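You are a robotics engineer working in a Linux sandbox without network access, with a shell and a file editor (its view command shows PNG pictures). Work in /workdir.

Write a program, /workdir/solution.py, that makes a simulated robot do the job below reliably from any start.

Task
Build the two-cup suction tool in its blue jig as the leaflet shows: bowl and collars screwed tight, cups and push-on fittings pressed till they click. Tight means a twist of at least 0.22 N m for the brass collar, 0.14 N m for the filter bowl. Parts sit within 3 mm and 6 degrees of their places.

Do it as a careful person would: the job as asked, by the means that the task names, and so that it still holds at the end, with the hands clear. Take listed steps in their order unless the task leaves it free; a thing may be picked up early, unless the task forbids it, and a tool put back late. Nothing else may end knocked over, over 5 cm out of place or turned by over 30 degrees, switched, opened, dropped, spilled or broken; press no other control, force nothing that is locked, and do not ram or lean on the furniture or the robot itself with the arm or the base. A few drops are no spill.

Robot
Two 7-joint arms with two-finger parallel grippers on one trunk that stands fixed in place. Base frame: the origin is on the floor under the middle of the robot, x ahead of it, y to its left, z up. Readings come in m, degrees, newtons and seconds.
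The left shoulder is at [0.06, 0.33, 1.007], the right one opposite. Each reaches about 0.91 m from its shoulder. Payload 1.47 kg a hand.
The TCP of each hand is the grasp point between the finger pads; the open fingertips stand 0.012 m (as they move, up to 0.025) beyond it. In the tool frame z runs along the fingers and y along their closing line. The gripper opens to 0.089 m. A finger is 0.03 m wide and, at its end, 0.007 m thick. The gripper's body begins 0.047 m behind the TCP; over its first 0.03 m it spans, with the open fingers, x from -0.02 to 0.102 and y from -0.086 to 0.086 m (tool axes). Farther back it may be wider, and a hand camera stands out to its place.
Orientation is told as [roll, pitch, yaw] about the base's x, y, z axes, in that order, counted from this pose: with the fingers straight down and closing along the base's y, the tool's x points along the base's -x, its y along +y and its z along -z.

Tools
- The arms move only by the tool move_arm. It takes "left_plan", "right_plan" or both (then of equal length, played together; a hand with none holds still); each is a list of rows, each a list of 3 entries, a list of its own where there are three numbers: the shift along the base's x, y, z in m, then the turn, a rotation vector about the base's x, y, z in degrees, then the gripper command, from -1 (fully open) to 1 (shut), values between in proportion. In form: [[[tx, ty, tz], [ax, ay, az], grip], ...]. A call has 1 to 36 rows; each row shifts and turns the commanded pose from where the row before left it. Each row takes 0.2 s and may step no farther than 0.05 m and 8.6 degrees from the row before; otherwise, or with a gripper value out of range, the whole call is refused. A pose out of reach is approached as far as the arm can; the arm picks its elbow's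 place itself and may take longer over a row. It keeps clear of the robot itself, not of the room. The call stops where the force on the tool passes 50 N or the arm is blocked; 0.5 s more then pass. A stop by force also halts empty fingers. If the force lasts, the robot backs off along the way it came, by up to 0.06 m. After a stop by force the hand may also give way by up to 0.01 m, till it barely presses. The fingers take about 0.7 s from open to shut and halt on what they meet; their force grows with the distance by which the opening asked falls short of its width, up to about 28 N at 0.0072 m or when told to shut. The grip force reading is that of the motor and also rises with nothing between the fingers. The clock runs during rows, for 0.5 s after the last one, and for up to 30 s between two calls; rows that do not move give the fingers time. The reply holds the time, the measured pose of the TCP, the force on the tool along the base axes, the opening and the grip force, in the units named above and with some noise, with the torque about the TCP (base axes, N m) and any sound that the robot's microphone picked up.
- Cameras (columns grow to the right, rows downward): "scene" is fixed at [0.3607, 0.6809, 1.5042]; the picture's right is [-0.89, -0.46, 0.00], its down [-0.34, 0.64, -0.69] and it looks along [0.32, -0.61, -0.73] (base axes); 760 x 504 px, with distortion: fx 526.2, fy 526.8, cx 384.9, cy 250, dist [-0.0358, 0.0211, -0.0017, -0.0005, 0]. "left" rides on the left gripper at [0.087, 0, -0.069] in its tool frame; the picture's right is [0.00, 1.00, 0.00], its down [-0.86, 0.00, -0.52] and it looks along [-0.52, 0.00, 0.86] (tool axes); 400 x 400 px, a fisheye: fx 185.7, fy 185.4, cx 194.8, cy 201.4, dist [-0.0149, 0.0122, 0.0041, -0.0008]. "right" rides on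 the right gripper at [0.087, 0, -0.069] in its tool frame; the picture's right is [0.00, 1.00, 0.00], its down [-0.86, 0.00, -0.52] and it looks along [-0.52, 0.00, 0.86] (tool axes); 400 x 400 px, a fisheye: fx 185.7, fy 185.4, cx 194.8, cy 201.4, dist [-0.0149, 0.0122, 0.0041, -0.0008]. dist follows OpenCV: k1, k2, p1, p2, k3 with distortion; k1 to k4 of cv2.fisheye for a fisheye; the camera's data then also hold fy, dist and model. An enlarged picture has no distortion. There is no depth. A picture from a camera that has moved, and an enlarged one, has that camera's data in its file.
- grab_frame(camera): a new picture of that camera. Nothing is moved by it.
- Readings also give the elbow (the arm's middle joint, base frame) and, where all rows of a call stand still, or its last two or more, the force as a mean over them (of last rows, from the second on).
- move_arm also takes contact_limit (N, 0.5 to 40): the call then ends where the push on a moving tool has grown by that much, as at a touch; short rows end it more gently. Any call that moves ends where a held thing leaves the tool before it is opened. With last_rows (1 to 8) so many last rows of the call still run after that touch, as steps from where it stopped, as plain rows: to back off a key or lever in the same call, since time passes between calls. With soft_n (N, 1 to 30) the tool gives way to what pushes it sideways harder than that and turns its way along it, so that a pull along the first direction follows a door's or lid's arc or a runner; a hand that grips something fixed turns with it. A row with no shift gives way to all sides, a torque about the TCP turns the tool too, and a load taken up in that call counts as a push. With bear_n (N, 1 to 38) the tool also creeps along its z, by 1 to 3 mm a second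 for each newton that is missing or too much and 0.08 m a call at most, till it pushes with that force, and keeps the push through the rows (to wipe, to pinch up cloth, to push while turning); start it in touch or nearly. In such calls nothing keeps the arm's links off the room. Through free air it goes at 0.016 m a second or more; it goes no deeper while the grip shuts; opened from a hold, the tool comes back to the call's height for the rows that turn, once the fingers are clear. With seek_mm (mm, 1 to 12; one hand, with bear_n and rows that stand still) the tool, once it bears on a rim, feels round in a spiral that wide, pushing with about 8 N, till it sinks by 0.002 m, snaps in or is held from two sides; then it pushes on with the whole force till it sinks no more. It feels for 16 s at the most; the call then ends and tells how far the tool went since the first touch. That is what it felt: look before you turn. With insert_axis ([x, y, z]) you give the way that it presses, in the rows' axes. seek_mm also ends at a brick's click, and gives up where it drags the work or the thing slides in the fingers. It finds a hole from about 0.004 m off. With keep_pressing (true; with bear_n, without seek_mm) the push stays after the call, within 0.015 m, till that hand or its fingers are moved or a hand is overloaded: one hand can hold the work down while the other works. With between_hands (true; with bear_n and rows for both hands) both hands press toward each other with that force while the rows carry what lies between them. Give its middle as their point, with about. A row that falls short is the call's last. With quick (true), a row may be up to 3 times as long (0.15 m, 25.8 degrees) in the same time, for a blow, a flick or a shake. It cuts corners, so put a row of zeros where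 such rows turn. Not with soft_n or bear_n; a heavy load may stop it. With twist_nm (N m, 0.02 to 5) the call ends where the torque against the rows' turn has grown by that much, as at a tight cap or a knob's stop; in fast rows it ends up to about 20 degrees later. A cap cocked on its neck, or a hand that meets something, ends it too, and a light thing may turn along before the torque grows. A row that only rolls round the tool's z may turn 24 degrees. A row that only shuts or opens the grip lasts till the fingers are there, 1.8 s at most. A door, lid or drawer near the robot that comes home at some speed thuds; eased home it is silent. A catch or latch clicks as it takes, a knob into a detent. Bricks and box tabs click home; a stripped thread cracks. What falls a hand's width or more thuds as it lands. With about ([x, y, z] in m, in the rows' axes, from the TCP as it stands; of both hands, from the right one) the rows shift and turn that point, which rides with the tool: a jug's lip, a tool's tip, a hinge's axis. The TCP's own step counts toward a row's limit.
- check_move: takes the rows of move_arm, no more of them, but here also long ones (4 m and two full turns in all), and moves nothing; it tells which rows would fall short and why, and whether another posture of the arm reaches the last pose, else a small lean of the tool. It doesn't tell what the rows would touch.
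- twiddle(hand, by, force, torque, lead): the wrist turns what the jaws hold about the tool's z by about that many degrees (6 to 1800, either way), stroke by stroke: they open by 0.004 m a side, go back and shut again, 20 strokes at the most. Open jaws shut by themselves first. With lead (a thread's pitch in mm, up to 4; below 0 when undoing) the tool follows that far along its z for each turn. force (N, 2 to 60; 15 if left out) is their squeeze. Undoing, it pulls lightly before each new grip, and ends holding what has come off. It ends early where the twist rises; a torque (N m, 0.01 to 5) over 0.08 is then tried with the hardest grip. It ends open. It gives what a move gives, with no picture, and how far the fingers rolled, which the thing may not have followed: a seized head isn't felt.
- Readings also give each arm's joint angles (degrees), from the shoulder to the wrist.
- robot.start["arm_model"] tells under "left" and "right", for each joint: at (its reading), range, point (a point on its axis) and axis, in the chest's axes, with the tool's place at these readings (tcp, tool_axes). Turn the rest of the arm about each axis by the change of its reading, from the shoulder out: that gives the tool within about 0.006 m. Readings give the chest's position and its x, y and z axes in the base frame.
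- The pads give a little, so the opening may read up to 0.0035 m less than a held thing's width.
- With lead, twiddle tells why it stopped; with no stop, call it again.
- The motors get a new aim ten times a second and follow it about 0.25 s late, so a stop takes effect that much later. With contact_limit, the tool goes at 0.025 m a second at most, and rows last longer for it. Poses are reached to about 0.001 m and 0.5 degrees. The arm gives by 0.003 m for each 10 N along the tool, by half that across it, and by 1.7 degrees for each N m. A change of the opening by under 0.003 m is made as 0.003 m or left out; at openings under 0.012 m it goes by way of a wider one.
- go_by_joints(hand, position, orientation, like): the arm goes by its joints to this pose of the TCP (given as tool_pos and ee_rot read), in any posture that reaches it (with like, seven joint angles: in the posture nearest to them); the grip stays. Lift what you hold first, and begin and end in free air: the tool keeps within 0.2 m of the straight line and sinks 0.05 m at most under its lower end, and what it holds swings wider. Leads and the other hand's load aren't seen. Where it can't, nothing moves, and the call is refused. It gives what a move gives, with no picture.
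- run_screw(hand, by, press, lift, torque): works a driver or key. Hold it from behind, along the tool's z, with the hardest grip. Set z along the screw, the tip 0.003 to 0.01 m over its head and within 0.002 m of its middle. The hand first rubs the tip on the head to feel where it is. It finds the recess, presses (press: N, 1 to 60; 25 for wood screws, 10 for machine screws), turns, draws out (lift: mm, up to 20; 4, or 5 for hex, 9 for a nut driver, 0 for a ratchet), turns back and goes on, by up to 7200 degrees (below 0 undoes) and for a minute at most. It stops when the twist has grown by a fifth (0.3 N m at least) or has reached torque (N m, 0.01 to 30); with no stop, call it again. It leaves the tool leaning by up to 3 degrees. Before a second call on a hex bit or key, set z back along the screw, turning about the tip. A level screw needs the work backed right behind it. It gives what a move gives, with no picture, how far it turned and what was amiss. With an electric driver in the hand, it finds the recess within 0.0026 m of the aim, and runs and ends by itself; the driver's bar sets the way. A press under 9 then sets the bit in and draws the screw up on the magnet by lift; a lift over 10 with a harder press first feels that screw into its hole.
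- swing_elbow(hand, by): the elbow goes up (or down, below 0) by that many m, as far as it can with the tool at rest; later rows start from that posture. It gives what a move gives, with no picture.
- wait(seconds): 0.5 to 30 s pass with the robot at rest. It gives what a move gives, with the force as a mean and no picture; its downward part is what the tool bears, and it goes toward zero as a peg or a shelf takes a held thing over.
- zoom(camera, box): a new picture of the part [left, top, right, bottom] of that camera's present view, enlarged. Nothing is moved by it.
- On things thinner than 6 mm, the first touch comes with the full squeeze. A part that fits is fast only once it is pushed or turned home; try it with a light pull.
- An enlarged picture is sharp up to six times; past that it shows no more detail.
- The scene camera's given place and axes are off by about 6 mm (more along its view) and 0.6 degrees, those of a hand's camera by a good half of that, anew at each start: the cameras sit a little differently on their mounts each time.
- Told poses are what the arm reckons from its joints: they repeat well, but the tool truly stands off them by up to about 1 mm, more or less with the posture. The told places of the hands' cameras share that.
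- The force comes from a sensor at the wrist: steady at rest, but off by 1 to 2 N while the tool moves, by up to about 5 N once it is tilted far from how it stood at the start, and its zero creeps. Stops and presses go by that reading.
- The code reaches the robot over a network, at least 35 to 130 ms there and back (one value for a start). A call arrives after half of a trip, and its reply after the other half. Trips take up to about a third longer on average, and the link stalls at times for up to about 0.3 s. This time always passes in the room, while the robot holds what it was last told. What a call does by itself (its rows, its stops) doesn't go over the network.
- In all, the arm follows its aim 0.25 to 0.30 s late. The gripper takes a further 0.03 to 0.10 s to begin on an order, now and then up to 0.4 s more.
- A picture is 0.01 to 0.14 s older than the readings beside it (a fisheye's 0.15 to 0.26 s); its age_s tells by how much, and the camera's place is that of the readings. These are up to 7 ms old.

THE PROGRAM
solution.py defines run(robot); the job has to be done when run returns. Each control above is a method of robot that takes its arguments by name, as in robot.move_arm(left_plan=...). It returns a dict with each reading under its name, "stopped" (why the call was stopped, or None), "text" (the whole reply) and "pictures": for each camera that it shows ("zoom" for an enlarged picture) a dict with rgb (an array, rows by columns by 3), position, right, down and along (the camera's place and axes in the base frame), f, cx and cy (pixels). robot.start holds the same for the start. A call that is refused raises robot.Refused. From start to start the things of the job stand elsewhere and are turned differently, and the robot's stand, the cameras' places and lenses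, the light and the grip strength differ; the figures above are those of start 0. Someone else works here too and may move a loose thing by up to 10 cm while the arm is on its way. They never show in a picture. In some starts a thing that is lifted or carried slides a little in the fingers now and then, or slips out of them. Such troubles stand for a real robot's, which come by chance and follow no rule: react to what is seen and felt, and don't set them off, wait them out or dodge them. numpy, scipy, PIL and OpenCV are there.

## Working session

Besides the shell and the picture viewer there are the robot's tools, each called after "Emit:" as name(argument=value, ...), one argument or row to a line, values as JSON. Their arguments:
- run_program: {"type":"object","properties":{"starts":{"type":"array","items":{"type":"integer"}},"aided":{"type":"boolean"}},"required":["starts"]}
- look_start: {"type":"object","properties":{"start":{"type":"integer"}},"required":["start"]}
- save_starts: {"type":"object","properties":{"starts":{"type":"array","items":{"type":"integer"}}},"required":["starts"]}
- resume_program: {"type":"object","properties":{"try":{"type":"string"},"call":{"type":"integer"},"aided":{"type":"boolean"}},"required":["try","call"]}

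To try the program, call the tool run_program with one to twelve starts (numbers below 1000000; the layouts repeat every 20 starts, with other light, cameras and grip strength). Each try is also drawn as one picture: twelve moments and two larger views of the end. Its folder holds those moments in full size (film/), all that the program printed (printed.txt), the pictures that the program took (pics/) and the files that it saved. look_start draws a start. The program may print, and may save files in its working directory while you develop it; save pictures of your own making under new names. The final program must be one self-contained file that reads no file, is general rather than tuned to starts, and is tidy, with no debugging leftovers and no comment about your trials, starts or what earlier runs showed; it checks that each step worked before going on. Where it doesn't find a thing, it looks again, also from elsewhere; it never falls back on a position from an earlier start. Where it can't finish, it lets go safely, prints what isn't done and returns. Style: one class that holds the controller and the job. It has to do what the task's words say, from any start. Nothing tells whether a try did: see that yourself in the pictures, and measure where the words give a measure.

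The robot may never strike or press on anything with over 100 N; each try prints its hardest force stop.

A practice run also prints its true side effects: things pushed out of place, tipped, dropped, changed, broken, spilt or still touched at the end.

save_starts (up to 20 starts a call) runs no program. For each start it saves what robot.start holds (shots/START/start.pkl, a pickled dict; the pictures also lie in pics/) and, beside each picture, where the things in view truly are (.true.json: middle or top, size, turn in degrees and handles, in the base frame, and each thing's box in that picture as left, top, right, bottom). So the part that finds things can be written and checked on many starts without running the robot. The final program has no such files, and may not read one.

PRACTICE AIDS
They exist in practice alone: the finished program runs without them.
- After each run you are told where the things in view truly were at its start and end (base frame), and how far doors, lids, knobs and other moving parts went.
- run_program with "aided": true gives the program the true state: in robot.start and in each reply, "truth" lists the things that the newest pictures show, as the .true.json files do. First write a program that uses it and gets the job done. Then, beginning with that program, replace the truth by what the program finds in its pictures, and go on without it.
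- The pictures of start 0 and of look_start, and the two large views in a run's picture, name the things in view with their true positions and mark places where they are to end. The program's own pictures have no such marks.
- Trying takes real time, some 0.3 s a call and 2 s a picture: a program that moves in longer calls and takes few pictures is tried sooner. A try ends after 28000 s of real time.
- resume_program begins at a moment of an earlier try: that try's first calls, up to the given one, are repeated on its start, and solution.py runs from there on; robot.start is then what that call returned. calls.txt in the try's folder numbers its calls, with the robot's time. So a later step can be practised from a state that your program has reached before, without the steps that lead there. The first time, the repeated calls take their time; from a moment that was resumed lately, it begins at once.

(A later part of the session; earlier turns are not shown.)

```bash
cd /workdir/dev/src; wc -l *.py; cat p0_head.py p0b_kinds.py
```

```text
   227 p0_head.py
   199 p0b_kinds.py
   300 p1_motion.py
   102 p2_vision.py
    55 p3_look.py
    98 p4_find.py
   144 p5_parts.py
   246 p6_plan.py
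   367 p7_act.py
   181 p8_job.py
    17 x_collect.py
    22 x_e1.py
    66 x_log.py
    19 x_res.py
     3 x_run.py
  2046 total
"""Builds the two-cup suction tool in its jig, step by step as the leaflet shows.

A pose is (x, y, z, yaw, tilt): the TCP, the heading of the hand and its lean about the closing
line, in m and degrees. A body is a part, the jig or the leaflet: a kind, a position and axes.
"""
import re
from copy import copy
from functools import lru_cache
from itertools import combinations, product
from types import SimpleNamespace as Record

import cv2
import numpy as np
from scipy.optimize import least_squares
from scipy.spatial.transform import Rotation

MM = 0.001
UP = np.array([0.0, 0.0, 1.0])
HANDS = ("left", "right")
OPEN = 0.089
CAMERA_AT = np.array([0.087, 0.0, -0.069])
CAMERA_AXES = np.array([[0, 1, 0], [-0.8555, 0, -0.5178], [-0.5178, 0, 0.8555]]).T
UPRIGHT_ARM = [0, 0, 0, 90, 0, 70, 0]
CORNERS = np.array(list(product((-1.0, 1.0), repeat=3)))
RINGS = np.array([[np.cos(a), np.sin(a), z] for a in np.arange(24) * np.pi / 12 for z in (-1, 1)])


def turn(vector):
    """The matrix of a rotation vector in degrees."""
    return Rotation.from_rotvec(vector, degrees=True).as_matrix()


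def attitude(poses):
    """The tool's axes at one pose or many."""
    yaw, tilt = np.radians(poses[..., 3]), np.radians(poses[..., 4])
    cy, sy, ct, st = np.cos(yaw), np.sin(yaw), np.cos(tilt), np.sin(tilt)
    rows = [[-cy * ct, -sy, -cy * st], [-sy * ct, cy, -sy * st], [st, 0 * st, -ct]]
    return np.moveaxis(np.array(rows), (0, 1), (-2, -1))


def heading(vector):
    return np.degrees(np.arctan2(vector[..., 1], vector[..., 0]))


def unit(vectors):
    return vectors / (np.linalg.norm(vectors, axis=-1, keepdims=True) + 1e-12)


def wrap(angle):
    return (angle + 180) % 360 - 180


def raised(pose, height):
    return pose + np.array([0, 0, height, 0, 0])


def between(start, goal, pace=0.04, swing=7.5):
    """Evenly spaced poses after start, up to goal."""
    step = goal - start
    count = int(np.ceil(max(np.linalg.norm(step[:3]) / pace, np.hypot(*step[3:]) / swing, 1)))
    return start + np.arange(1, count + 1)[:, None] / count * step


def box(xs, ys, zs, paint=None, axes=np.eye(3), origin=(0, 0, 0)):
    """A solid from its extents in mm."""
    low, high = np.sort(np.array([xs, ys, zs], float)).T * MM
    return Record(centre=np.array(origin) * MM + axes @ (low + high) / 2, axes=axes,
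                  half=(high - low) / 2, round=False, paint=paint)


def drum(radius, zs, paint=None, x=0, y=0):
    """An upright cylinder, in mm."""
    solid = box((x - radius, x + radius), (y - radius, y + radius), zs, paint)
    solid.round = True
    return solid


def placed(solids, position, axes, margin=0.0):
    """The solids of a body, moved to its place and grown by a margin."""
    return [Record(centre=position + axes @ s.centre, axes=axes @ s.axes, half=s.half + margin,
                   round=s.round, paint=s.paint) for s in solids]


def distance(points, solid):
    """Signed distances of points from a solid."""
    local = (points - solid.centre) @ solid.axes
    if solid.round:
        over = np.stack([np.hypot(local[:, 0], local[:, 1]) - solid.half[0],
                         np.abs(local[:, 2]) - solid.half[2]], 1)
    else:
        over = np.abs(local) - solid.half
    return np.linalg.norm(np.maximum(over, 0), axis=1) + np.minimum(over.max(1), 0)


def skin(solid, spacing):
    """Points on the surface of a solid, its edges included."""
    counts = np.ceil(2 * solid.half / spacing).astype(int) + 1
    grid = np.stack(np.meshgrid(*(np.linspace(-1, 1, n) for n in counts)), -1).reshape(-1, 3)
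    grid = grid[np.abs(grid).max(1) > 0.999]
    if solid.round:
        flat = grid[:, :2]
        flat *= (np.abs(flat).max(1) / np.maximum(np.hypot(*flat.T), 1e-9))[:, None]
    return solid.centre + (grid * solid.half) @ solid.axes.T


def fingertip(width):
    """How far the fingertips stand beyond the TCP at an opening."""
    return np.sqrt(0.055 ** 2 - (width / 2 - 0.009) ** 2) - 0.030


def hand_solids(width):
    """Fingers, links, body and camera of a hand, in the tool's axes."""
    half, tip = width / 2 / MM, fingertip(width) / MM
    knuckle = np.array([54 + 0.74 * half, np.interp(half, (0, 27, 45), (-41, -55, -72))])
    solids = [box((-27, 27), (-52, 52), (-82, -47)), box((-35, 35), (-52, 52), (-135, -82)),
              box((-58, -33), (-15, 15), (-120, -83)),
              box((-14, 14), (-14, 14), (-27, 0), axes=turn([0, -31, 0]), origin=(84, 0, -73)),
              box((-60, 0), (-6, 6), (-6, 6), axes=turn([0, -33, 0]), origin=(82, 0, -90))]
    for side in (-1, 1):
        solids.append(box((-15.5, 15.5), side * np.array([half, half + 7]), (tip - 11, tip)))
        solids.append(box((-15.5, 15.5), side * np.array([half, half + 14]), (tip - 40, tip - 11)))
        solids.append(box((-15, 15), side * np.array([half, half + 18]), (-50, tip - 40)))
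        for start in (np.array([half + 18, tip - 45]), np.array([50, knuckle[1] - 22])):
            span = (knuckle - start) * (side, 1)
            axes = turn([np.degrees(np.arctan2(span[1], span[0])), 0, 0])
            inward = side * (-10 if span[1] < 0 else 10)
            solids.append(box((-8, 8), (0, np.hypot(*span)), (0, inward), axes=axes,
                              origin=(0, side * start[0], start[1])))
    return solids


@lru_cache(maxsize=None)
def hand_points(millimetres):
    """Points on the outside of a hand at an opening."""
    return np.vstack([skin(solid, 0.007 if solid.centre[2] > -0.09 else 0.014)
                      for solid in hand_solids(millimetres * MM)])


def hidden(points, eye, solids):
    """Which points lie behind or inside any of the solids, seen from the eye."""
    result = np.zeros(len(points), bool)
    for solid in solids:
        half = solid.half - 0.3 * MM
        if half.min() <= 0:
            continue
        start, ray = (eye - solid.centre) @ solid.axes, (points - eye) @ solid.axes + 1e-12
        ends = np.sort([(-half - start) / ray, (half - start) / ray], 0)
        enter, leave = ends[0].max(1), ends[1].min(1)
        if solid.round:
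            a, b = (ray[:, :2] ** 2).sum(1), ray[:, :2] @ start[:2]
            square = b ** 2 - a * (start[:2] @ start[:2] - half[0] ** 2)
            root = np.sqrt(np.maximum(square, 0))
            enter, leave = np.maximum(enter, (-b - root) / a), np.minimum(leave, (-b + root) / a)
        result |= (enter < leave) & (enter < 1) & (leave > 0)
    return result


def contours(solid, eye, spacing):
    """Points on the edges and the outline of a solid, and the edges' directions there."""
    half, points, ways, lines = solid.half, [], [], []
    if solid.round:
        angles = np.linspace(0, 2 * np.pi, max(12, int(2 * np.pi * half[0] / spacing)), endpoint=False)
        ring = np.stack([np.cos(angles), np.sin(angles), 0 * angles], 1)
        for level in {-half[2], half[2]}:
            points.append(ring * half[0] + level * UP)
            ways.append(np.cross(UP, ring))
        local = (eye - solid.centre) @ solid.axes
        spread = np.arccos(min(half[0] / np.hypot(*local[:2]), 1))
        for angle in np.arctan2(local[1], local[0]) + np.array([-spread, spread]):
            lines.append((half[0] * np.array([np.cos(angle), np.sin(angle), 0]), 2))
    else:
        lines = [(np.roll([0, a, b], axis) * half, axis) for axis in range(3) for a in (-1, 1) for b in (-1, 1)]
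    for middle, axis in lines:
        count = int(2 * half[axis] / spacing)
        way = np.tile(np.eye(3)[axis], (count, 1))
        points.append(middle + way * ((np.arange(count)[:, None] + 0.5) / max(count, 1) * 2 - 1) * half[axis])
        ways.append(way)
    return solid.centre + np.vstack(points) @ solid.axes.T, np.vstack(ways) @ solid.axes.T


def pixels(view, points):
    local = (points - view.position) @ view.axes
    return view.f * local[..., :2] / np.maximum(local[..., 2:], 0.01) + view.middle


def sample(image, places):
    """The image's values at pixel places of any shape."""
    flat = places.reshape(-1, 2).astype(np.float32)
    padded = np.vstack([flat, np.zeros((512 - len(flat) % 512, 2), np.float32)]).reshape(-1, 512, 2)
    values = cv2.remap(image, padded, None, cv2.INTER_LINEAR, borderMode=cv2.BORDER_REPLICATE)
    return values.reshape(-1, *image.shape[2:])[:len(flat)].reshape(*places.shape[:-1], *image.shape[2:])


def moved(points, change, pivot, axes=np.eye(3)):
    """Points after a shift (mm) and a turn (degrees) about a pivot, both told in the given axes."""
    return (points - pivot) @ turn(axes @ change[3:6]).T + pivot + axes @ change[:3] * MM


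def shifted(body, change, pivot, axes=np.eye(3)):
    """A body after the same kind of change."""
    return Record(kind=body.kind, position=moved(body.position, change, pivot, axes),
                  axes=turn(axes @ change[3:6]) @ body.axes)


def grid(half, step, dimensions):
    return np.array(list(product(np.arange(-half, half + step / 2, step), repeat=dimensions)))


def on_level(view, places, level):
    """The points at a height that pixel places show."""
    rays = np.concatenate([(places - view.middle) / view.f, np.ones_like(places[..., :1])], -1) @ view.axes.T
    return view.position + rays * ((level - view.position[2]) / np.minimum(rays[..., 2:], -1e-3))


def silhouette(view, solid):
    """The corners, in pixels, of the convex outline of a solid."""
    corners = (RINGS if solid.round else CORNERS) * solid.half @ solid.axes.T + solid.centre
    return cv2.convexHull(pixels(view, corners).astype(np.float32))[:, 0]


def cover(view, solids):
    """A mask of the pixels that solids take up."""
    mask = np.zeros(view.image.shape[:2], np.uint8)
    for solid in solids:
        if ((solid.centre - view.position) @ view.axes[:, 2]) > 0:
            cv2.fillConvexPoly(mask, np.round(16 * silhouette(view, solid)).astype(np.int32), 1, shift=4)
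    return mask > 0


def stack(paint, radius, low, high, below=0.0, above=0.0, x=0, y=0):
    """A cylinder with chamfers at its lower and upper ends, in mm."""
    solids, middle = [drum(radius, (low + below, high - above), paint, x, y)], (low + high) / 2
    if below:
        solids.append(drum(radius - below, (low, middle), paint, x, y))
    if above:
        solids.append(drum(radius - above, (middle, high), paint, x, y))
    return solids


def bore(radius, *levels, x=0):
    """The rims of a hole."""
    return [drum(radius, (level, level), "hole", x) for level in levels]


def part(look, hull, **traits):
    """A kind of part: how it looks, the room that it takes and how it is handled."""
    height = max(solid.centre[2] + solid.half[2] for solid in hull)
    return Record(**{"look": look, "hull": hull, "height": height, "girth": 2 * hull[0].half[:2],
                     "round": hull[0].round, "either_way": False, "mark": look[0].paint, "squeeze": 0.01, "give": 0.001, **traits})


def tube(paint, radius, height, chamfer, hole, **traits):
    """A kind of part that is the same at both ends."""
    look = stack(paint, radius, 0, height, chamfer, chamfer) + bore(hole, 0, height)
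    return part(look, [drum(radius, (0, height))], either_way=True, **traits)


BAR = ([box((-20, 20), (-147, 147), (-9.2, -0.8), "black"), drum(17.9, (0, 1.5), "steel", y=60)]
       + stack("steel", 13.3, 1.5, 9, 0, 0.8, y=60) + stack("steel", 4, 9, 23, 0, 1.2, y=60)
       + stack("brass", 5, 0, 10.5, 0, 1.5)
       + [s for x in (-10, 10) for s in stack("brass", 3, 0, 10.3, 0, 1.2, x, -60)]
       + [s for y in (-125, 125) for s in stack("steel", 5, 0, 78.5, y=y) + stack("steel", 4, 78.5, 91, 0, 1.2, y=y)])
STAND = [box((-44, 44), (-169, 169), (-66, -60), "steel"), drum(31.5, (-52, -44), "steel"), drum(18, (-44, -10), "black")]
STAND += [box((-26.5, 26.5), (126 * side, 154 * side), (-60, -1), "blue") for side in (-1, 1)]
SCREWS = [drum(4, (-60, -56), x=x, y=y) for x in (-36, 36) for y in (-161, 161)]
KINDS = {
    "jig": Record(look=BAR, hull=BAR + STAND + SCREWS),
    "filter": tube("cream", 9, 30, 0.8, 4.9),
    "bush": tube("white", 13, 16, 0, 6.1),
    "spring": part([drum(9.6, (1.5, 22.5), "green")] + bore(6.1, 1.5, 22.5), [drum(9.8, (0, 24))], either_way=True),
    "sleeve": tube("black", 12, 26, 0.8, 5.8),
    "collar": tube("brass", 21, 12, 1, 6.3),
    "bowl": part([drum(17.2, (0, 12), "dark")] + stack("clear", 17, 12, 44, 0, 3) + bore(15.2, 0), [drum(17.5, (0, 44))]),
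    "sensor": part([drum(12, (0, 10), "steel")] + stack("yellow", 12, 10, 36, 0, 2) + bore(5, 0), [drum(12, (0, 36))], mark="yellow"),
    "silencer": part([drum(9, (0, 8.3), "brass")] + stack("orange", 9, 8.3, 28, 0, 3) + bore(4, 0), [drum(9, (0, 28))], mark="orange"),
    "ejector": part([box((-19, 19), (-13, 13), (0, 26), "blue"), drum(4, (26, 35), "brass")] + bore(3, 0, x=-10) + bore(3, 0, x=10),
                    [box((-19, 19), (-13, 13), (0, 26)), drum(4, (26, 35))]),
    "cup": part([drum(27, (7.3, 8.3), "red"), drum(22, (0, 23.5), "red"), drum(27, (23, 24), "red"), drum(25.4, (24, 24), "inner"),
                 drum(18, (16.1, 16.1), "inner"), drum(4.2, (14.2, 14.2), "inner")] + bore(4, 0),
                [drum(27, (0, 24))], squeeze=0.017, give=0.014),
}
SHEET = [box((-1, 1), (-210, 210), (0, 297), axes=turn([0, lean, 0]), origin=(x, 0, 0)) for x, lean in ((0, 30), (297, -30))]
KINDS["leaflet"] = Record(hull=SHEET + [box((0, 297), (-210, 210), (0, 1))])
COUNTS = {"filter": 1, "bowl": 1, "sensor": 1, "ejector": 1, "silencer": 1, "bush": 2, "spring": 2, "sleeve": 2, "collar": 2, "cup": 2}


def step(kind, along, entry, rest, seat, bite=None, tips=12, click=False, twist=None, run=None):
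    """A part's place along the bar, and the heights of its foot: at the pin's tip, let down, and home.

    It is safe on its pin once it has sunk by the bite, and is pressed with the fingertips so far
    apart. A thread runs for about so many degrees and is tightened to a twist in N m.
    """
    return Record(kind=kind, along=along * MM, entry=entry * MM, rest=rest * MM, seat=seat * MM,
                  bite=(bite or min((entry - rest) / 2, 22)) * MM, tips=tips * MM, click=click,
                  twist=twist, run=run, foot=None, done=False)


def leaflet_steps():
    """The leaflet's steps in their order, each with the places that it fills."""
    steps = [[step("filter", 60, 23, 9, 9)], [step("bowl", 60, 39, 7, 2.2, bite=32, twist=0.19, run=1070)],
             [step("sensor", 0, 10.5, 1.2, 0, tips=0, click=True)], [step("ejector", -60, 10.3, 1.2, 0, tips=13, click=True)],
             [step("silencer", -60, 35, 27.2, 26, tips=0, click=True)]]
    stems = [("bush", 0, 0, {}), ("spring", 16, 16, {}), ("sleeve", 40, 40, {}),
             ("collar", 75.2, 66, {"twist": 0.29, "run": 2250}), ("cup", 79.2, 78, {"tips": 44, "click": True})]
    return steps + [[step(kind, y, 91, rest, seat, **how) for y in (125, -125)] for kind, rest, seat, how in stems]


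TILTS = (0, 10, 20, 30, 40, -15, -30)
STEEP_TILTS = range(-40, 65, 5)
OFFSETS = list(product((0, -0.007, 0.007), (0, 0.006)))
TIPPING_TILTS = (45, 55, 60, -45, -35, -30)
PECKS = [np.zeros(3)] + [far * turn([0, 0, angle])[0] for far, count in ((0.0018, 6), (0.0036, 9))
                         for angle in np.arange(count) * 360 / count]
HOVER = 0.07
PAD = 0.0155
BENCH = 0.64
BAR_TOP = 0.066
HUES = np.array([[1 / 3, 1 / 3, 1 / 3], [1, 0, -1], [-0.5, 1, -0.5]]).T

# Each paint's brightness, red against blue and green against both, as logarithms of its ratio
# to the table's colour: their middles, then their spreads.
PAINTS = {
    "table": ((-0.04, 0.00, 0.00), (0.13, 0.022, 0.013)),
    "black": ((-0.8, 0.00, -0.01), (0.3, 0.03, 0.017)),
    "dark": ((-0.72, -0.02, -0.02), (0.25, 0.035, 0.02)),
    "steel": ((0.15, -0.01, -0.01), (0.4, 0.03, 0.016)),
    "clear": ((0.00, -0.08, 0.02), (0.18, 0.033, 0.015)),
    "white": ((0.25, 0.055, 0.008), (0.28, 0.025, 0.012)),
    "cream": ((0.00, 0.29, 0.075), (0.35, 0.06, 0.02)),
    "brass": ((0.00, 0.68, 0.16), (0.45, 0.17, 0.04)),
    "orange": ((-0.46, 0.82, 0.06), (0.16, 0.15, 0.035)),
    "yellow": ((-0.18, 1.28, 0.45), (0.22, 0.3, 0.13)),
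    "red": ((-0.57, 0.82, -0.36), (0.25, 0.17, 0.08)),
    "green": ((-0.52, -0.18, 0.47), (0.3, 0.09, 0.15)),
    "blue": ((-0.25, -0.70, 0.00), (0.3, 0.17, 0.045)),
}


def middle(body):
    return body.position + body.axes[:, 2] * KINDS[body.kind].height / 2


def solids_of(body, which="hull", margin=0.0):
    return placed(getattr(KINDS[body.kind], which), body.position, body.axes, margin)


def resting(kind, axes, point):
    """A part that rests in a given attitude with its middle above a point."""
    position = point + lift_of(kind, axes[2]) * UP - axes[:, 2] * KINDS[kind].height / 2
    return Record(kind=kind, position=position, axes=axes)


def postures(kind):
    """The attitudes in which a part can rest on the table, grouped by the face that is down."""
    known = KINDS[kind]
    ends = [np.eye(3)] if known.either_way else [np.eye(3), turn([180, 0, 0])]
    sides = [turn([90, 0, 0])] if known.round else [turn([90, 0, 0]), turn([0, 90, 0])]
    half, whole = ([turn([0, 0, yaw]) for yaw in range(0, span, 15)] for span in (180, 360))
    return ([[spin @ end for spin in (half[:1] if known.round else half)] for end in ends]
            + [[spin @ side for spin in (half if known.either_way else whole)] for side in sides])


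def lift_of(kind, normal):
    """The height of a resting part's middle, when a direction in its own axes points up."""
    known = KINDS[kind]
    return np.abs(normal) @ [*known.girth, known.height] / 2


def upright(body):
    return body.axes[2, 2] > 0.9 or (KINDS[body.kind].either_way and body.axes[2, 2] < -0.9)


def in_hand(body, position, axes):
    """A body in the axes of a tool whose fingers have centred it."""
    held = Record(kind=body.kind, position=(body.position - position) @ axes, axes=axes.T @ body.axes)
    held.position[1] -= middle(held)[1]
    return held


def in_room(held, position, axes):
    return Record(kind=held.kind, position=position + axes @ held.position, axes=axes @ held.axes)


def setting(held, normal, points, yaws):
    """The poses at which a held part rests on points, a direction in its own axes pointing up."""
    up = held.axes @ normal
    poses = np.zeros((len(yaws), 5))
    poses[:, 3], poses[:, 4] = yaws, np.degrees(np.arctan2(up[0], -up[2]))
    poses[:, :3] = points + lift_of(held.kind, normal) * UP - attitude(poses) @ middle(held)
    return poses


def touching(point, tips, yaws, tilts):
    """The poses at which the fingertips, so far apart, bear from above on a point."""
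    poses = np.array([(0, 0, 0, yaw, tilt) for yaw in yaws for tilt in tilts], float).reshape(-1, 5)
    edge = np.outer(-np.sign(poses[:, 4]), (PAD, 0, 0)) + (0, 0, fingertip(tips))
    poses[:, :3] = point - (attitude(poses) @ edge[..., None])[..., 0]
    return poses


def pinch(body, yaw, tilt, tipping=False, offset=(0, 0)):
    """How the hand takes a resting part from a side: to carry it as it is, or to tip it over.

    The pads reach as far over the part as keeps them off its support, before and after. Where
    there is no room for that, they stand off by an offset: ahead and up.
    """
    block = solids_of(body)[0]
    pose, side = np.array([0, 0, 0, yaw, tilt], float), np.sign(tilt) or 1
    ahead, across, _ = attitude(pose * (1, 1, 1, 1, 0)).T
    standing = block.round and abs(body.axes[2, 2]) > 0.5
    length, width = (2 * (block.half[0] if standing else np.abs(way @ block.axes) @ block.half) for way in (ahead, across))
    if abs(across @ body.axes[:, 2]) > 0.5:
        block.centre, width = middle(body), KINDS[body.kind].height
    height = 2 * np.abs(block.axes[2]) @ block.half
    sine, cosine, tip = abs(np.sin(np.radians(tilt))), np.cos(np.radians(tilt)), fingertip(width)
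    if tipping:
        forward, low = length / 2 - max(0.0025, length - 0.036) - PAD * cosine, max(0.0015, height - 0.034)
    else:
        forward = PAD * (cosine - 1 + abs(tilt) / 45)
        low = max(0.002, height - 0.02) if standing or not block.round else 0.002
    forward, low = forward + offset[0], low + offset[1] * min(height / 0.03, 1)
    pose[:3] = block.centre + side * (forward - tip * sine) * ahead + (low - height / 2 + PAD * sine + tip * cosine) * UP
    return Record(pose=pose, width=width, tipping=tipping, offset=offset, held=in_hand(body, pose[:3], attitude(pose)),
                  normal=(-side * ahead if tipping else UP) @ body.axes)
```

```bash
cd /workdir/dev/src; cat p1_motion.py p3_look.py
```

```text
class Builder:
    """Drives both arms and their cameras through the job."""

    def __init__(self, robot):
        self.robot = robot
        self.now = robot.start
        self.clicked = False
        self.last_seen = None
        self.errand = None
        self.shunned = []
        self.arms = {hand: self.describe_arm(hand) for hand in HANDS}
        self.table = Record(z=0.74, front=0.3, sides=(-0.54, 0.8))
        self.jig = None
        self.leaflet = None
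        self.loose = []
        self.sought = set()
        self.steps = leaflet_steps()

    # ---- arms: readings and plain moves

    def describe_arm(self, hand):
        model, chest = self.robot.start["arm_model"][hand], np.array(self.now["chest position"])
        axes = np.array(model["axis"], float)
        points = np.array(model["point"]) + chest
        side = np.sign(points[0, 1])
        return Record(zero=np.radians(model["at"]), limits=np.radians(model["range"]).T,
                      points=points, axes=axes / np.linalg.norm(axes, axis=1)[:, None],
                      tcp=np.array(model["tcp"]) + chest, tool=np.array(model["tool_axes"]).T,
                      shoulder=points[0], rest=np.array([0.36, side * 0.39, 1.08, 180, 0]),
                      parked=False, yaw=180.0, opening=OPEN, load=None, move=None, lens=None,
                      eye=np.zeros(6), tare=np.zeros((2, 3)))

    def call(self, control, **arguments):
        reply = getattr(self.robot, control)(**arguments)
        if "left_tool_pos" in reply:
            self.now = reply
            self.clicked |= bool(re.search("heard:.*(snap|click)", reply["text"]))
        return reply

    def tool(self, hand):
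        """The measured position and axes of the tool."""
        axes = Rotation.from_euler("xyz", self.now[hand + "_ee_rot"], degrees=True).as_matrix()
        return np.array(self.now[hand + "_tool_pos"]), axes * (-1, 1, -1)

    def pose(self, hand):
        """The measured pose, its yaw counted on from the last one asked for."""
        position, axes = self.tool(hand)
        yaw = self.arms[hand].yaw + wrap(heading(axes[:, 1]) - 90 - self.arms[hand].yaw)
        return np.array([*position, yaw, np.degrees(np.arctan2(axes[2, 0], -axes[2, 2]))])

    def joints(self, hand):
        return np.radians(self.now[hand + "_joint angles"])

    def width(self, hand):
        return self.now[hand + "_width"]

    def tare(self, hand):
        """Takes what the wrist of the resting hand reads as nothing."""
        self.arms[hand].tare = np.zeros((2, 3))
        self.arms[hand].tare = self.felt(hand, 0.5) @ self.tool(hand)[1]

    def felt(self, hand, seconds=0.0):
        """Force and torque on the tool, after a wait."""
        if seconds:
            self.call("wait", seconds=seconds)
        return np.array([self.now[hand + "_force"], self.now[hand + "_moment"]]) - self.arms[hand].tare @ self.tool(hand)[1].T

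    def play(self, hand, rows, **limits):
        """Plays rows of a shift and a turn; tells whether all of them ran."""
        command = 1 - 2 * self.arms[hand].opening / OPEN
        rows = [[[float(v) for v in shift], [float(v) for v in spin], float(command)]
                for shift, spin in rows]
        self.arms[hand].parked = False
        for first in range(0, len(rows), 36):
            if self.call("move_arm", **{hand + "_plan": rows[first:first + 36]}, **limits)["stopped"]:
                return False
        return True

    def rows(self, hand, poses):
        position, axes = self.tool(hand)
        places = np.vstack([position, poses[:, :3]])
        frames = np.concatenate([axes[None], attitude(poses)])
        spins = Rotation.from_matrix(frames[1:] @ frames[:-1].transpose(0, 2, 1))
        return list(zip(np.diff(places, axis=0), spins.as_rotvec(degrees=True)))

    def move(self, hand, poses, settle=1, **limits):
        """Runs the tool through poses, one a row; tells whether it got to the last."""
        rows = self.rows(hand, poses) + [(np.zeros(3), np.zeros(3))] * settle
        done = self.play(hand, rows, **limits)
        if done:
            self.arms[hand].yaw = poses[-1, 3]
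        else:
            nearest = np.abs(wrap(poses[:, 3] - self.pose(hand)[3])).argmin()
            self.arms[hand].yaw = poses[nearest, 3]
        return done

    def line(self, hand, goal, pace=0.04, **limits):
        return self.move(hand, between(self.pose(hand), goal, pace), **limits)

    def shift(self, hand, vector, pace=0.04, **limits):
        """Shifts the commanded pose, so that a push in force stays."""
        count = int(np.ceil(max(np.linalg.norm(vector) / pace, 1)))
        return self.play(hand, [(np.array(vector) / count, np.zeros(3))] * count, **limits)

    def grip(self, hand, opening):
        self.arms[hand].opening = float(np.clip(opening, 0, OPEN))
        self.shift(hand, np.zeros(3))

    # ---- arms: kinematics, clearance and travel

    def forward(self, hand, joints):
        """Tool position, tool axes, Jacobian and joint places for rows of joint angles."""
        arm = self.arms[hand]
        frame, offset = np.tile(np.eye(3), (len(joints), 1, 1)), np.zeros((len(joints), 3))
        spins = Rotation.from_rotvec(((joints - arm.zero)[..., None] * arm.axes).reshape(-1, 3))
        spins = spins.as_matrix().reshape(-1, 7, 3, 3)
        axes, places = np.empty((2, len(joints), 7, 3))
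        for i in range(7):
            axes[:, i], places[:, i] = frame @ arm.axes[i], frame @ arm.points[i] + offset
            frame = frame @ spins[:, i]
            offset = places[:, i] - frame @ arm.points[i]
        position = frame @ arm.tcp + offset
        jacobian = np.concatenate([np.cross(axes, position[:, None] - places), 0.3 * axes], 2)
        return position, frame @ arm.tool, jacobian.transpose(0, 2, 1), places

    def nearer(self, hand, joints, poses, straighten=0.0):
        """One least-norm step of the joints toward poses, and the miss before it."""
        position, axes, jacobian, _ = self.forward(hand, joints)
        spin = Rotation.from_matrix(attitude(poses) @ axes.transpose(0, 2, 1)).as_rotvec()
        miss = np.hstack([poses[:, :3] - position, 0.3 * spin])
        bias = -straighten * joints * (0, 0, 1, 0, 0, 0, 0)
        wanted = miss[..., None] - jacobian @ bias[..., None]
        gram = jacobian @ jacobian.transpose(0, 2, 1) + 1e-4 * np.eye(6)
        step = bias + (jacobian.transpose(0, 2, 1) @ np.linalg.solve(gram, wanted))[..., 0]
        step /= np.maximum(np.abs(step).max(1, keepdims=True) / 0.6, 1)
        return joints + step, np.linalg.norm(miss, axis=1)

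    def solve(self, hand, poses):
        """Elbow-up joint angles for poses, and their strain: infinite where out of reach."""
        joints = np.tile(np.radians(UPRIGHT_ARM), (len(poses), 1))
        position = self.forward(hand, joints[:1])[0][0]
        start = np.array([*position, 180, 0])
        for share in np.minimum(np.arange(1, 13) / 8, 1):
            joints, miss = self.nearer(hand, joints, start + share * (poses - start), 0.3)
        degrees = np.degrees(joints)
        strain = (np.maximum(70 - degrees[:, 3], 0) / 25) ** 2 + (degrees[:, 2] / 50) ** 2
        strain += (degrees[:, 4] / 100) ** 2 + (np.maximum(np.abs(degrees[:, 6]) - 130, 0) / 40) ** 2
        return joints, np.where((miss < 0.002) & self.sound(hand, joints, 0.14), strain, np.inf)

    def follow(self, hand, joints, poses):
        """The joint angles that the arm takes through poses, or None if it cannot."""
        joints, path = joints[None], []
        for pose in poses:
            for _ in range(6):
                joints, miss = self.nearer(hand, joints, pose[None])
                if miss[0] < 0.003:
                    break
            if miss[0] > 0.003 or (path and np.abs(joints[0] - path[-1]).max() > 0.7):
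                return None
            path.append(joints[0])
        return np.array(path) if self.sound(hand, np.array(path), 0.04).all() else None

    def sound(self, hand, joints, spare):
        """Whether postures keep off the joints' limits and the arm's links off the room."""
        low, high = self.arms[hand].limits
        good = ((joints > low + spare) & (joints < high - spare)).all(1)
        good &= joints[:, 3] > np.radians(35) + spare
        position, axes, _, places = self.forward(hand, joints)
        elbow, wrist, along = places[:, 3], places[:, 4], axes[..., 2]
        balls = [(elbow, 0.085), ((elbow + wrist) / 2, 0.08), (wrist, 0.085),
                 (position - 0.25 * along, 0.055), (position - 0.17 * along, 0.05)]
        solids = self.obstacles()
        for centre, radius in balls:
            good &= centre[:, 2] - radius > self.table.z + 0.01
            good &= centre[:, 1] - radius > self.table.sides[0]
            good &= self.gap(centre[:, None], solids, radius + 0.01) > radius
        return good

    def obstacles(self, without=()):
        """The solids of all that is known to stand on the table, with margins."""
        if self.jig is None:
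            return [box((300, 1300), (-900, 900), (700, 930)), box((820, 1300), (-900, 900), (700, 1040))]
        bodies = [(self.jig, 0.0015), (self.leaflet, 0.01)]
        bodies += [(part, 0.0015) for part in self.mounted(without)] + [(part, 0.002) for part in self.loose]
        return [solid for body, margin in bodies if body and not any(body is other for other in without)
                for solid in solids_of(body, margin=margin)]

    def on_bar(self, site, foot):
        """The part of a site with its foot at a height above the bar."""
        return Record(kind=site.kind, position=self.jig.position + self.jig.axes @ (0, site.along, foot), axes=self.jig.axes)

    def mounted(self, without=()):
        return [self.on_bar(site, site.foot) for sites in self.steps for site in sites
                if site.foot is not None and not any(site is other for other in without)]

    @staticmethod
    def gap(clouds, solids, far):
        """The least distance from each cloud of points to any solid, up to far."""
        least = np.full(len(clouds), far, float)
        points = clouds.reshape(-1, 3)
        low, high = points.min(0), points.max(0)
        for solid in solids:
            reach = np.abs(solid.axes) @ solid.half + far
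            if (solid.centre + reach < low).any() or (solid.centre - reach > high).any():
                continue
            near = np.flatnonzero(points[:, 2] < solid.centre[2] + reach[2])
            near = near[(np.abs(points[near, :2] - solid.centre[:2]) < reach[:2]).all(1)]
            if len(near):
                np.minimum.at(least, near // clouds.shape[1], distance(points[near], solid))
        return least

    def clearance(self, poses, points, without=(), far=0.015):
        """How far points that ride with the tool stay from the things on the table."""
        clouds = poses[:, None, :3] + points @ attitude(poses).transpose(0, 2, 1)
        return np.minimum(self.gap(clouds, self.obstacles(without), far), clouds[..., 2].min(1) - self.table.z)

    def outline(self, hand):
        """Points on the hand and on what it holds."""
        points, load = hand_points(round(self.width(hand) / MM)), self.arms[hand].load
        return points if load is None else np.vstack([points, self.cargo(load)])

    @staticmethod
    def cargo(body):
        return np.vstack([skin(s, 0.007) for s in solids_of(body)])

    def ways(self, hand, start, goal):
        """Lists of corner poses from start to goal, the plainest first."""
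        shoulder = self.arms[hand].shoulder

        def drawn_in(pose, level):
            arm = pose[:2] - shoulder[:2]
            x, y = shoulder[:2] + arm * min(1, 0.55 / np.linalg.norm(arm))
            return np.array([max(x, self.table.front + 0.1) if self.arms[hand].load else x, y, level, pose[3], 0])

        def above(pose, level, backward):
            way = -attitude(pose)[:, 2] if backward else UP
            return pose + np.append(way * max(level - pose[2], 0) / way[2], (0, 0))

        levels = self.table.z + np.array([0.13, 0.17, 0.2, 0.23, 0.27, 0.34])
        levels = [max(start[2], goal[2]), *levels[levels > min(start[2], goal[2])]]
        for backward, level in product((False, True), levels):
            over_start, over_goal = above(start, level, backward), above(goal, level, backward)
            inner = [drawn_in(start, over_start[2]), drawn_in(goal, over_goal[2])]
            yield [over_start, over_goal, goal]
            yield [over_start, drawn_in((start + goal) / 2, max(over_start[2], over_goal[2])), over_goal, goal]
            yield [over_start, *inner, over_goal, goal]
            yield [*inner, goal]

    def routes(self, hand, joints, start, goal, points):
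        """The clear ways from start to goal as rows of poses; last those that are tight or swivel the elbow."""
        margin, awkward = min(0.012, self.clearance(np.array([start, goal]), points).min() - MM), []
        for corners in self.ways(hand, start, goal):
            legs = [(a, b) for a, b in zip([start] + corners, corners) if np.abs(a - b).max() > 1e-4]
            legs = legs or [(start, goal)]
            poses = np.vstack([np.vstack([between(a, b), b]) for a, b in legs])
            room = min(self.clearance(between(a, b, 0.015, 6), points).min() for a, b in legs)
            path = self.follow(hand, joints, poses) if room >= min(margin, 0.005) else None
            if path is not None and room >= margin and abs(path[-1, 2]) < 0.9:
                yield poses
            elif path is not None:
                awkward.append((room, poses))
        yield from (poses for _, poses in sorted(awkward, key=lambda way: -way[0]))

    def in_reach(self, hand, poses):
        """Asks the robot whether it would get through poses."""
        stride = -(-len(poses) // 36)
        rows = self.rows(hand, poses[::-stride][::-1])
        plan = [[shift.tolist(), spin.tolist(), 0] for shift, spin in rows]
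        return "fall short" not in self.robot.check_move(**{hand + "_plan": plan})["text"]

    def travel(self, hand, goal, must=True):
        """Takes a hand through free air to a pose, with the other hand out of its way."""
        if goal is not self.arms[hand].rest:
            self.park(HANDS[1 - HANDS.index(hand)])
            self.errand = (hand, goal)
        if abs(self.joints(hand)[2]) > 0.45:
            self.call("swing_elbow", hand=hand, by=0.3)
        for poses in self.routes(hand, self.joints(hand), self.pose(hand), goal, self.outline(hand)):
            if self.in_reach(hand, poses):
                if self.move(hand, poses, settle=2):
                    return True
                raise RuntimeError(f"the {hand} arm was stopped on its way: {self.now['stopped']}")
        if must:
            raise RuntimeError(f"the {hand} arm has no clear way")
        return False

    def park(self, hand):
        """Brings an arm to its rest pose, elbow up."""
        arm = self.arms[hand]
        if arm.parked:
            return
        if self.pose(hand)[2] < self.table.z + 0.29 or self.pose(hand)[0] > 0.65:
            self.travel(hand, arm.rest)
        posture = self.solve(hand, arm.rest[None])[0][0]
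        if np.abs(self.joints(hand) - posture).max() > 0.2:
            self.call("go_by_joints", hand=hand, position=arm.rest[:3].tolist(),
                      orientation=[0, 0, 180], like=np.degrees(posture).tolist())
        arm.yaw, arm.parked = 180.0, True

    # ---- cameras: where to look from

    def viewpoints(self, hand, point, bearings, tilts, ranges, slants):
        """Poses from which a hand's camera looks at a point, each with its strain and line of sight.

        A bearing is a yaw counted from the arm's direction; a slant lies between fingers and sight.
        """
        bearing, tilt, far, slant = (a.ravel() for a in np.meshgrid(bearings, tilts, ranges, np.radians(slants)))
        poses = np.zeros((len(far), 5))
        poses[:, 3], poses[:, 4] = heading(point - self.arms[hand].shoulder) + bearing, tilt
        axes = attitude(poses)
        sight = np.cos(slant)[:, None] * axes[..., 2] - np.sin(slant)[:, None] * axes[..., 0]
        poses[:, :3] = point - far[:, None] * sight - axes @ CAMERA_AT
        return poses, self.solve(hand, poses)[1], sight

    def go_to_best(self, hand, poses, costs):
        """Travels to the cheapest pose that is clear and can be got to."""
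        tried = 0
        for index in np.argsort(costs)[:min(np.isfinite(costs).sum(), 60)]:
            if self.clearance(poses[index][None], self.outline(hand), far=0.03)[0] > 0.025:
                if self.travel(hand, poses[index], must=False):
                    return True
                tried += 1
                if tried == 4:
                    break
        return False

    def look_down(self, hand, point, height, bearings=(150, 180, 210)):
        """Brings a hand's camera as nearly above a point as it will go."""
        poses, strain, sight = self.viewpoints(hand, point, bearings, (10, 20, 30, 40), height, (10, 20))
        turning = np.abs(poses[:, 3] - self.pose(hand)[3]) / 400
        return self.go_to_best(hand, poses, strain + 6 * np.hypot(*sight[:, :2].T) ** 2 + turning)

    def look_aslant(self, hand, point, bearings):
        """Brings a hand's camera near a point, to look at it from halfway between above and beside."""
        poses, strain, sight = self.viewpoints(hand, point, bearings, (-20, -10, 0, 10), (0.2, 0.24), (10, 20))
        return self.go_to_best(hand, poses, strain + 10 * np.abs(sight[:, 2] + 0.8))

    @staticmethod
    def square(point, half):
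        return point + half * np.array([[1, 1, 0], [1, -1, 0], [-1, 1, 0], [-1, -1, 0]])

    def bar_views(self, hand):
        """Pictures of both halves of the bar from four sides."""
        views, jig = [], self.jig
        for bearings, lean in (((20, 35, 50), -20), ((100, 120, 140), 10), ((170, 190, 210), 35), ((310, 325, 340), -20)):
            poses, strain, _ = self.viewpoints(hand, jig.position, bearings, lean + np.arange(-15, 16, 5),
                                               (0.26, 0.29, 0.33), (5, 15, 25))
            far = np.linalg.norm(poses[:, :3] - jig.position, axis=1)
            if self.go_to_best(hand, poses, strain + np.abs(poses[:, 4] - lean) / 20 + 10 * far):
                for side in (-1, 1):
                    ends = np.array([[x, y * side, z] for x, y, z in ((-30, 0, 0), (30, 0, 0), (-30, 158, 0), (30, 158, 0), (0, 135, 100))])
                    views.append(self.zoom(hand, jig.position + ends * MM @ jig.axes.T))
        return views
```

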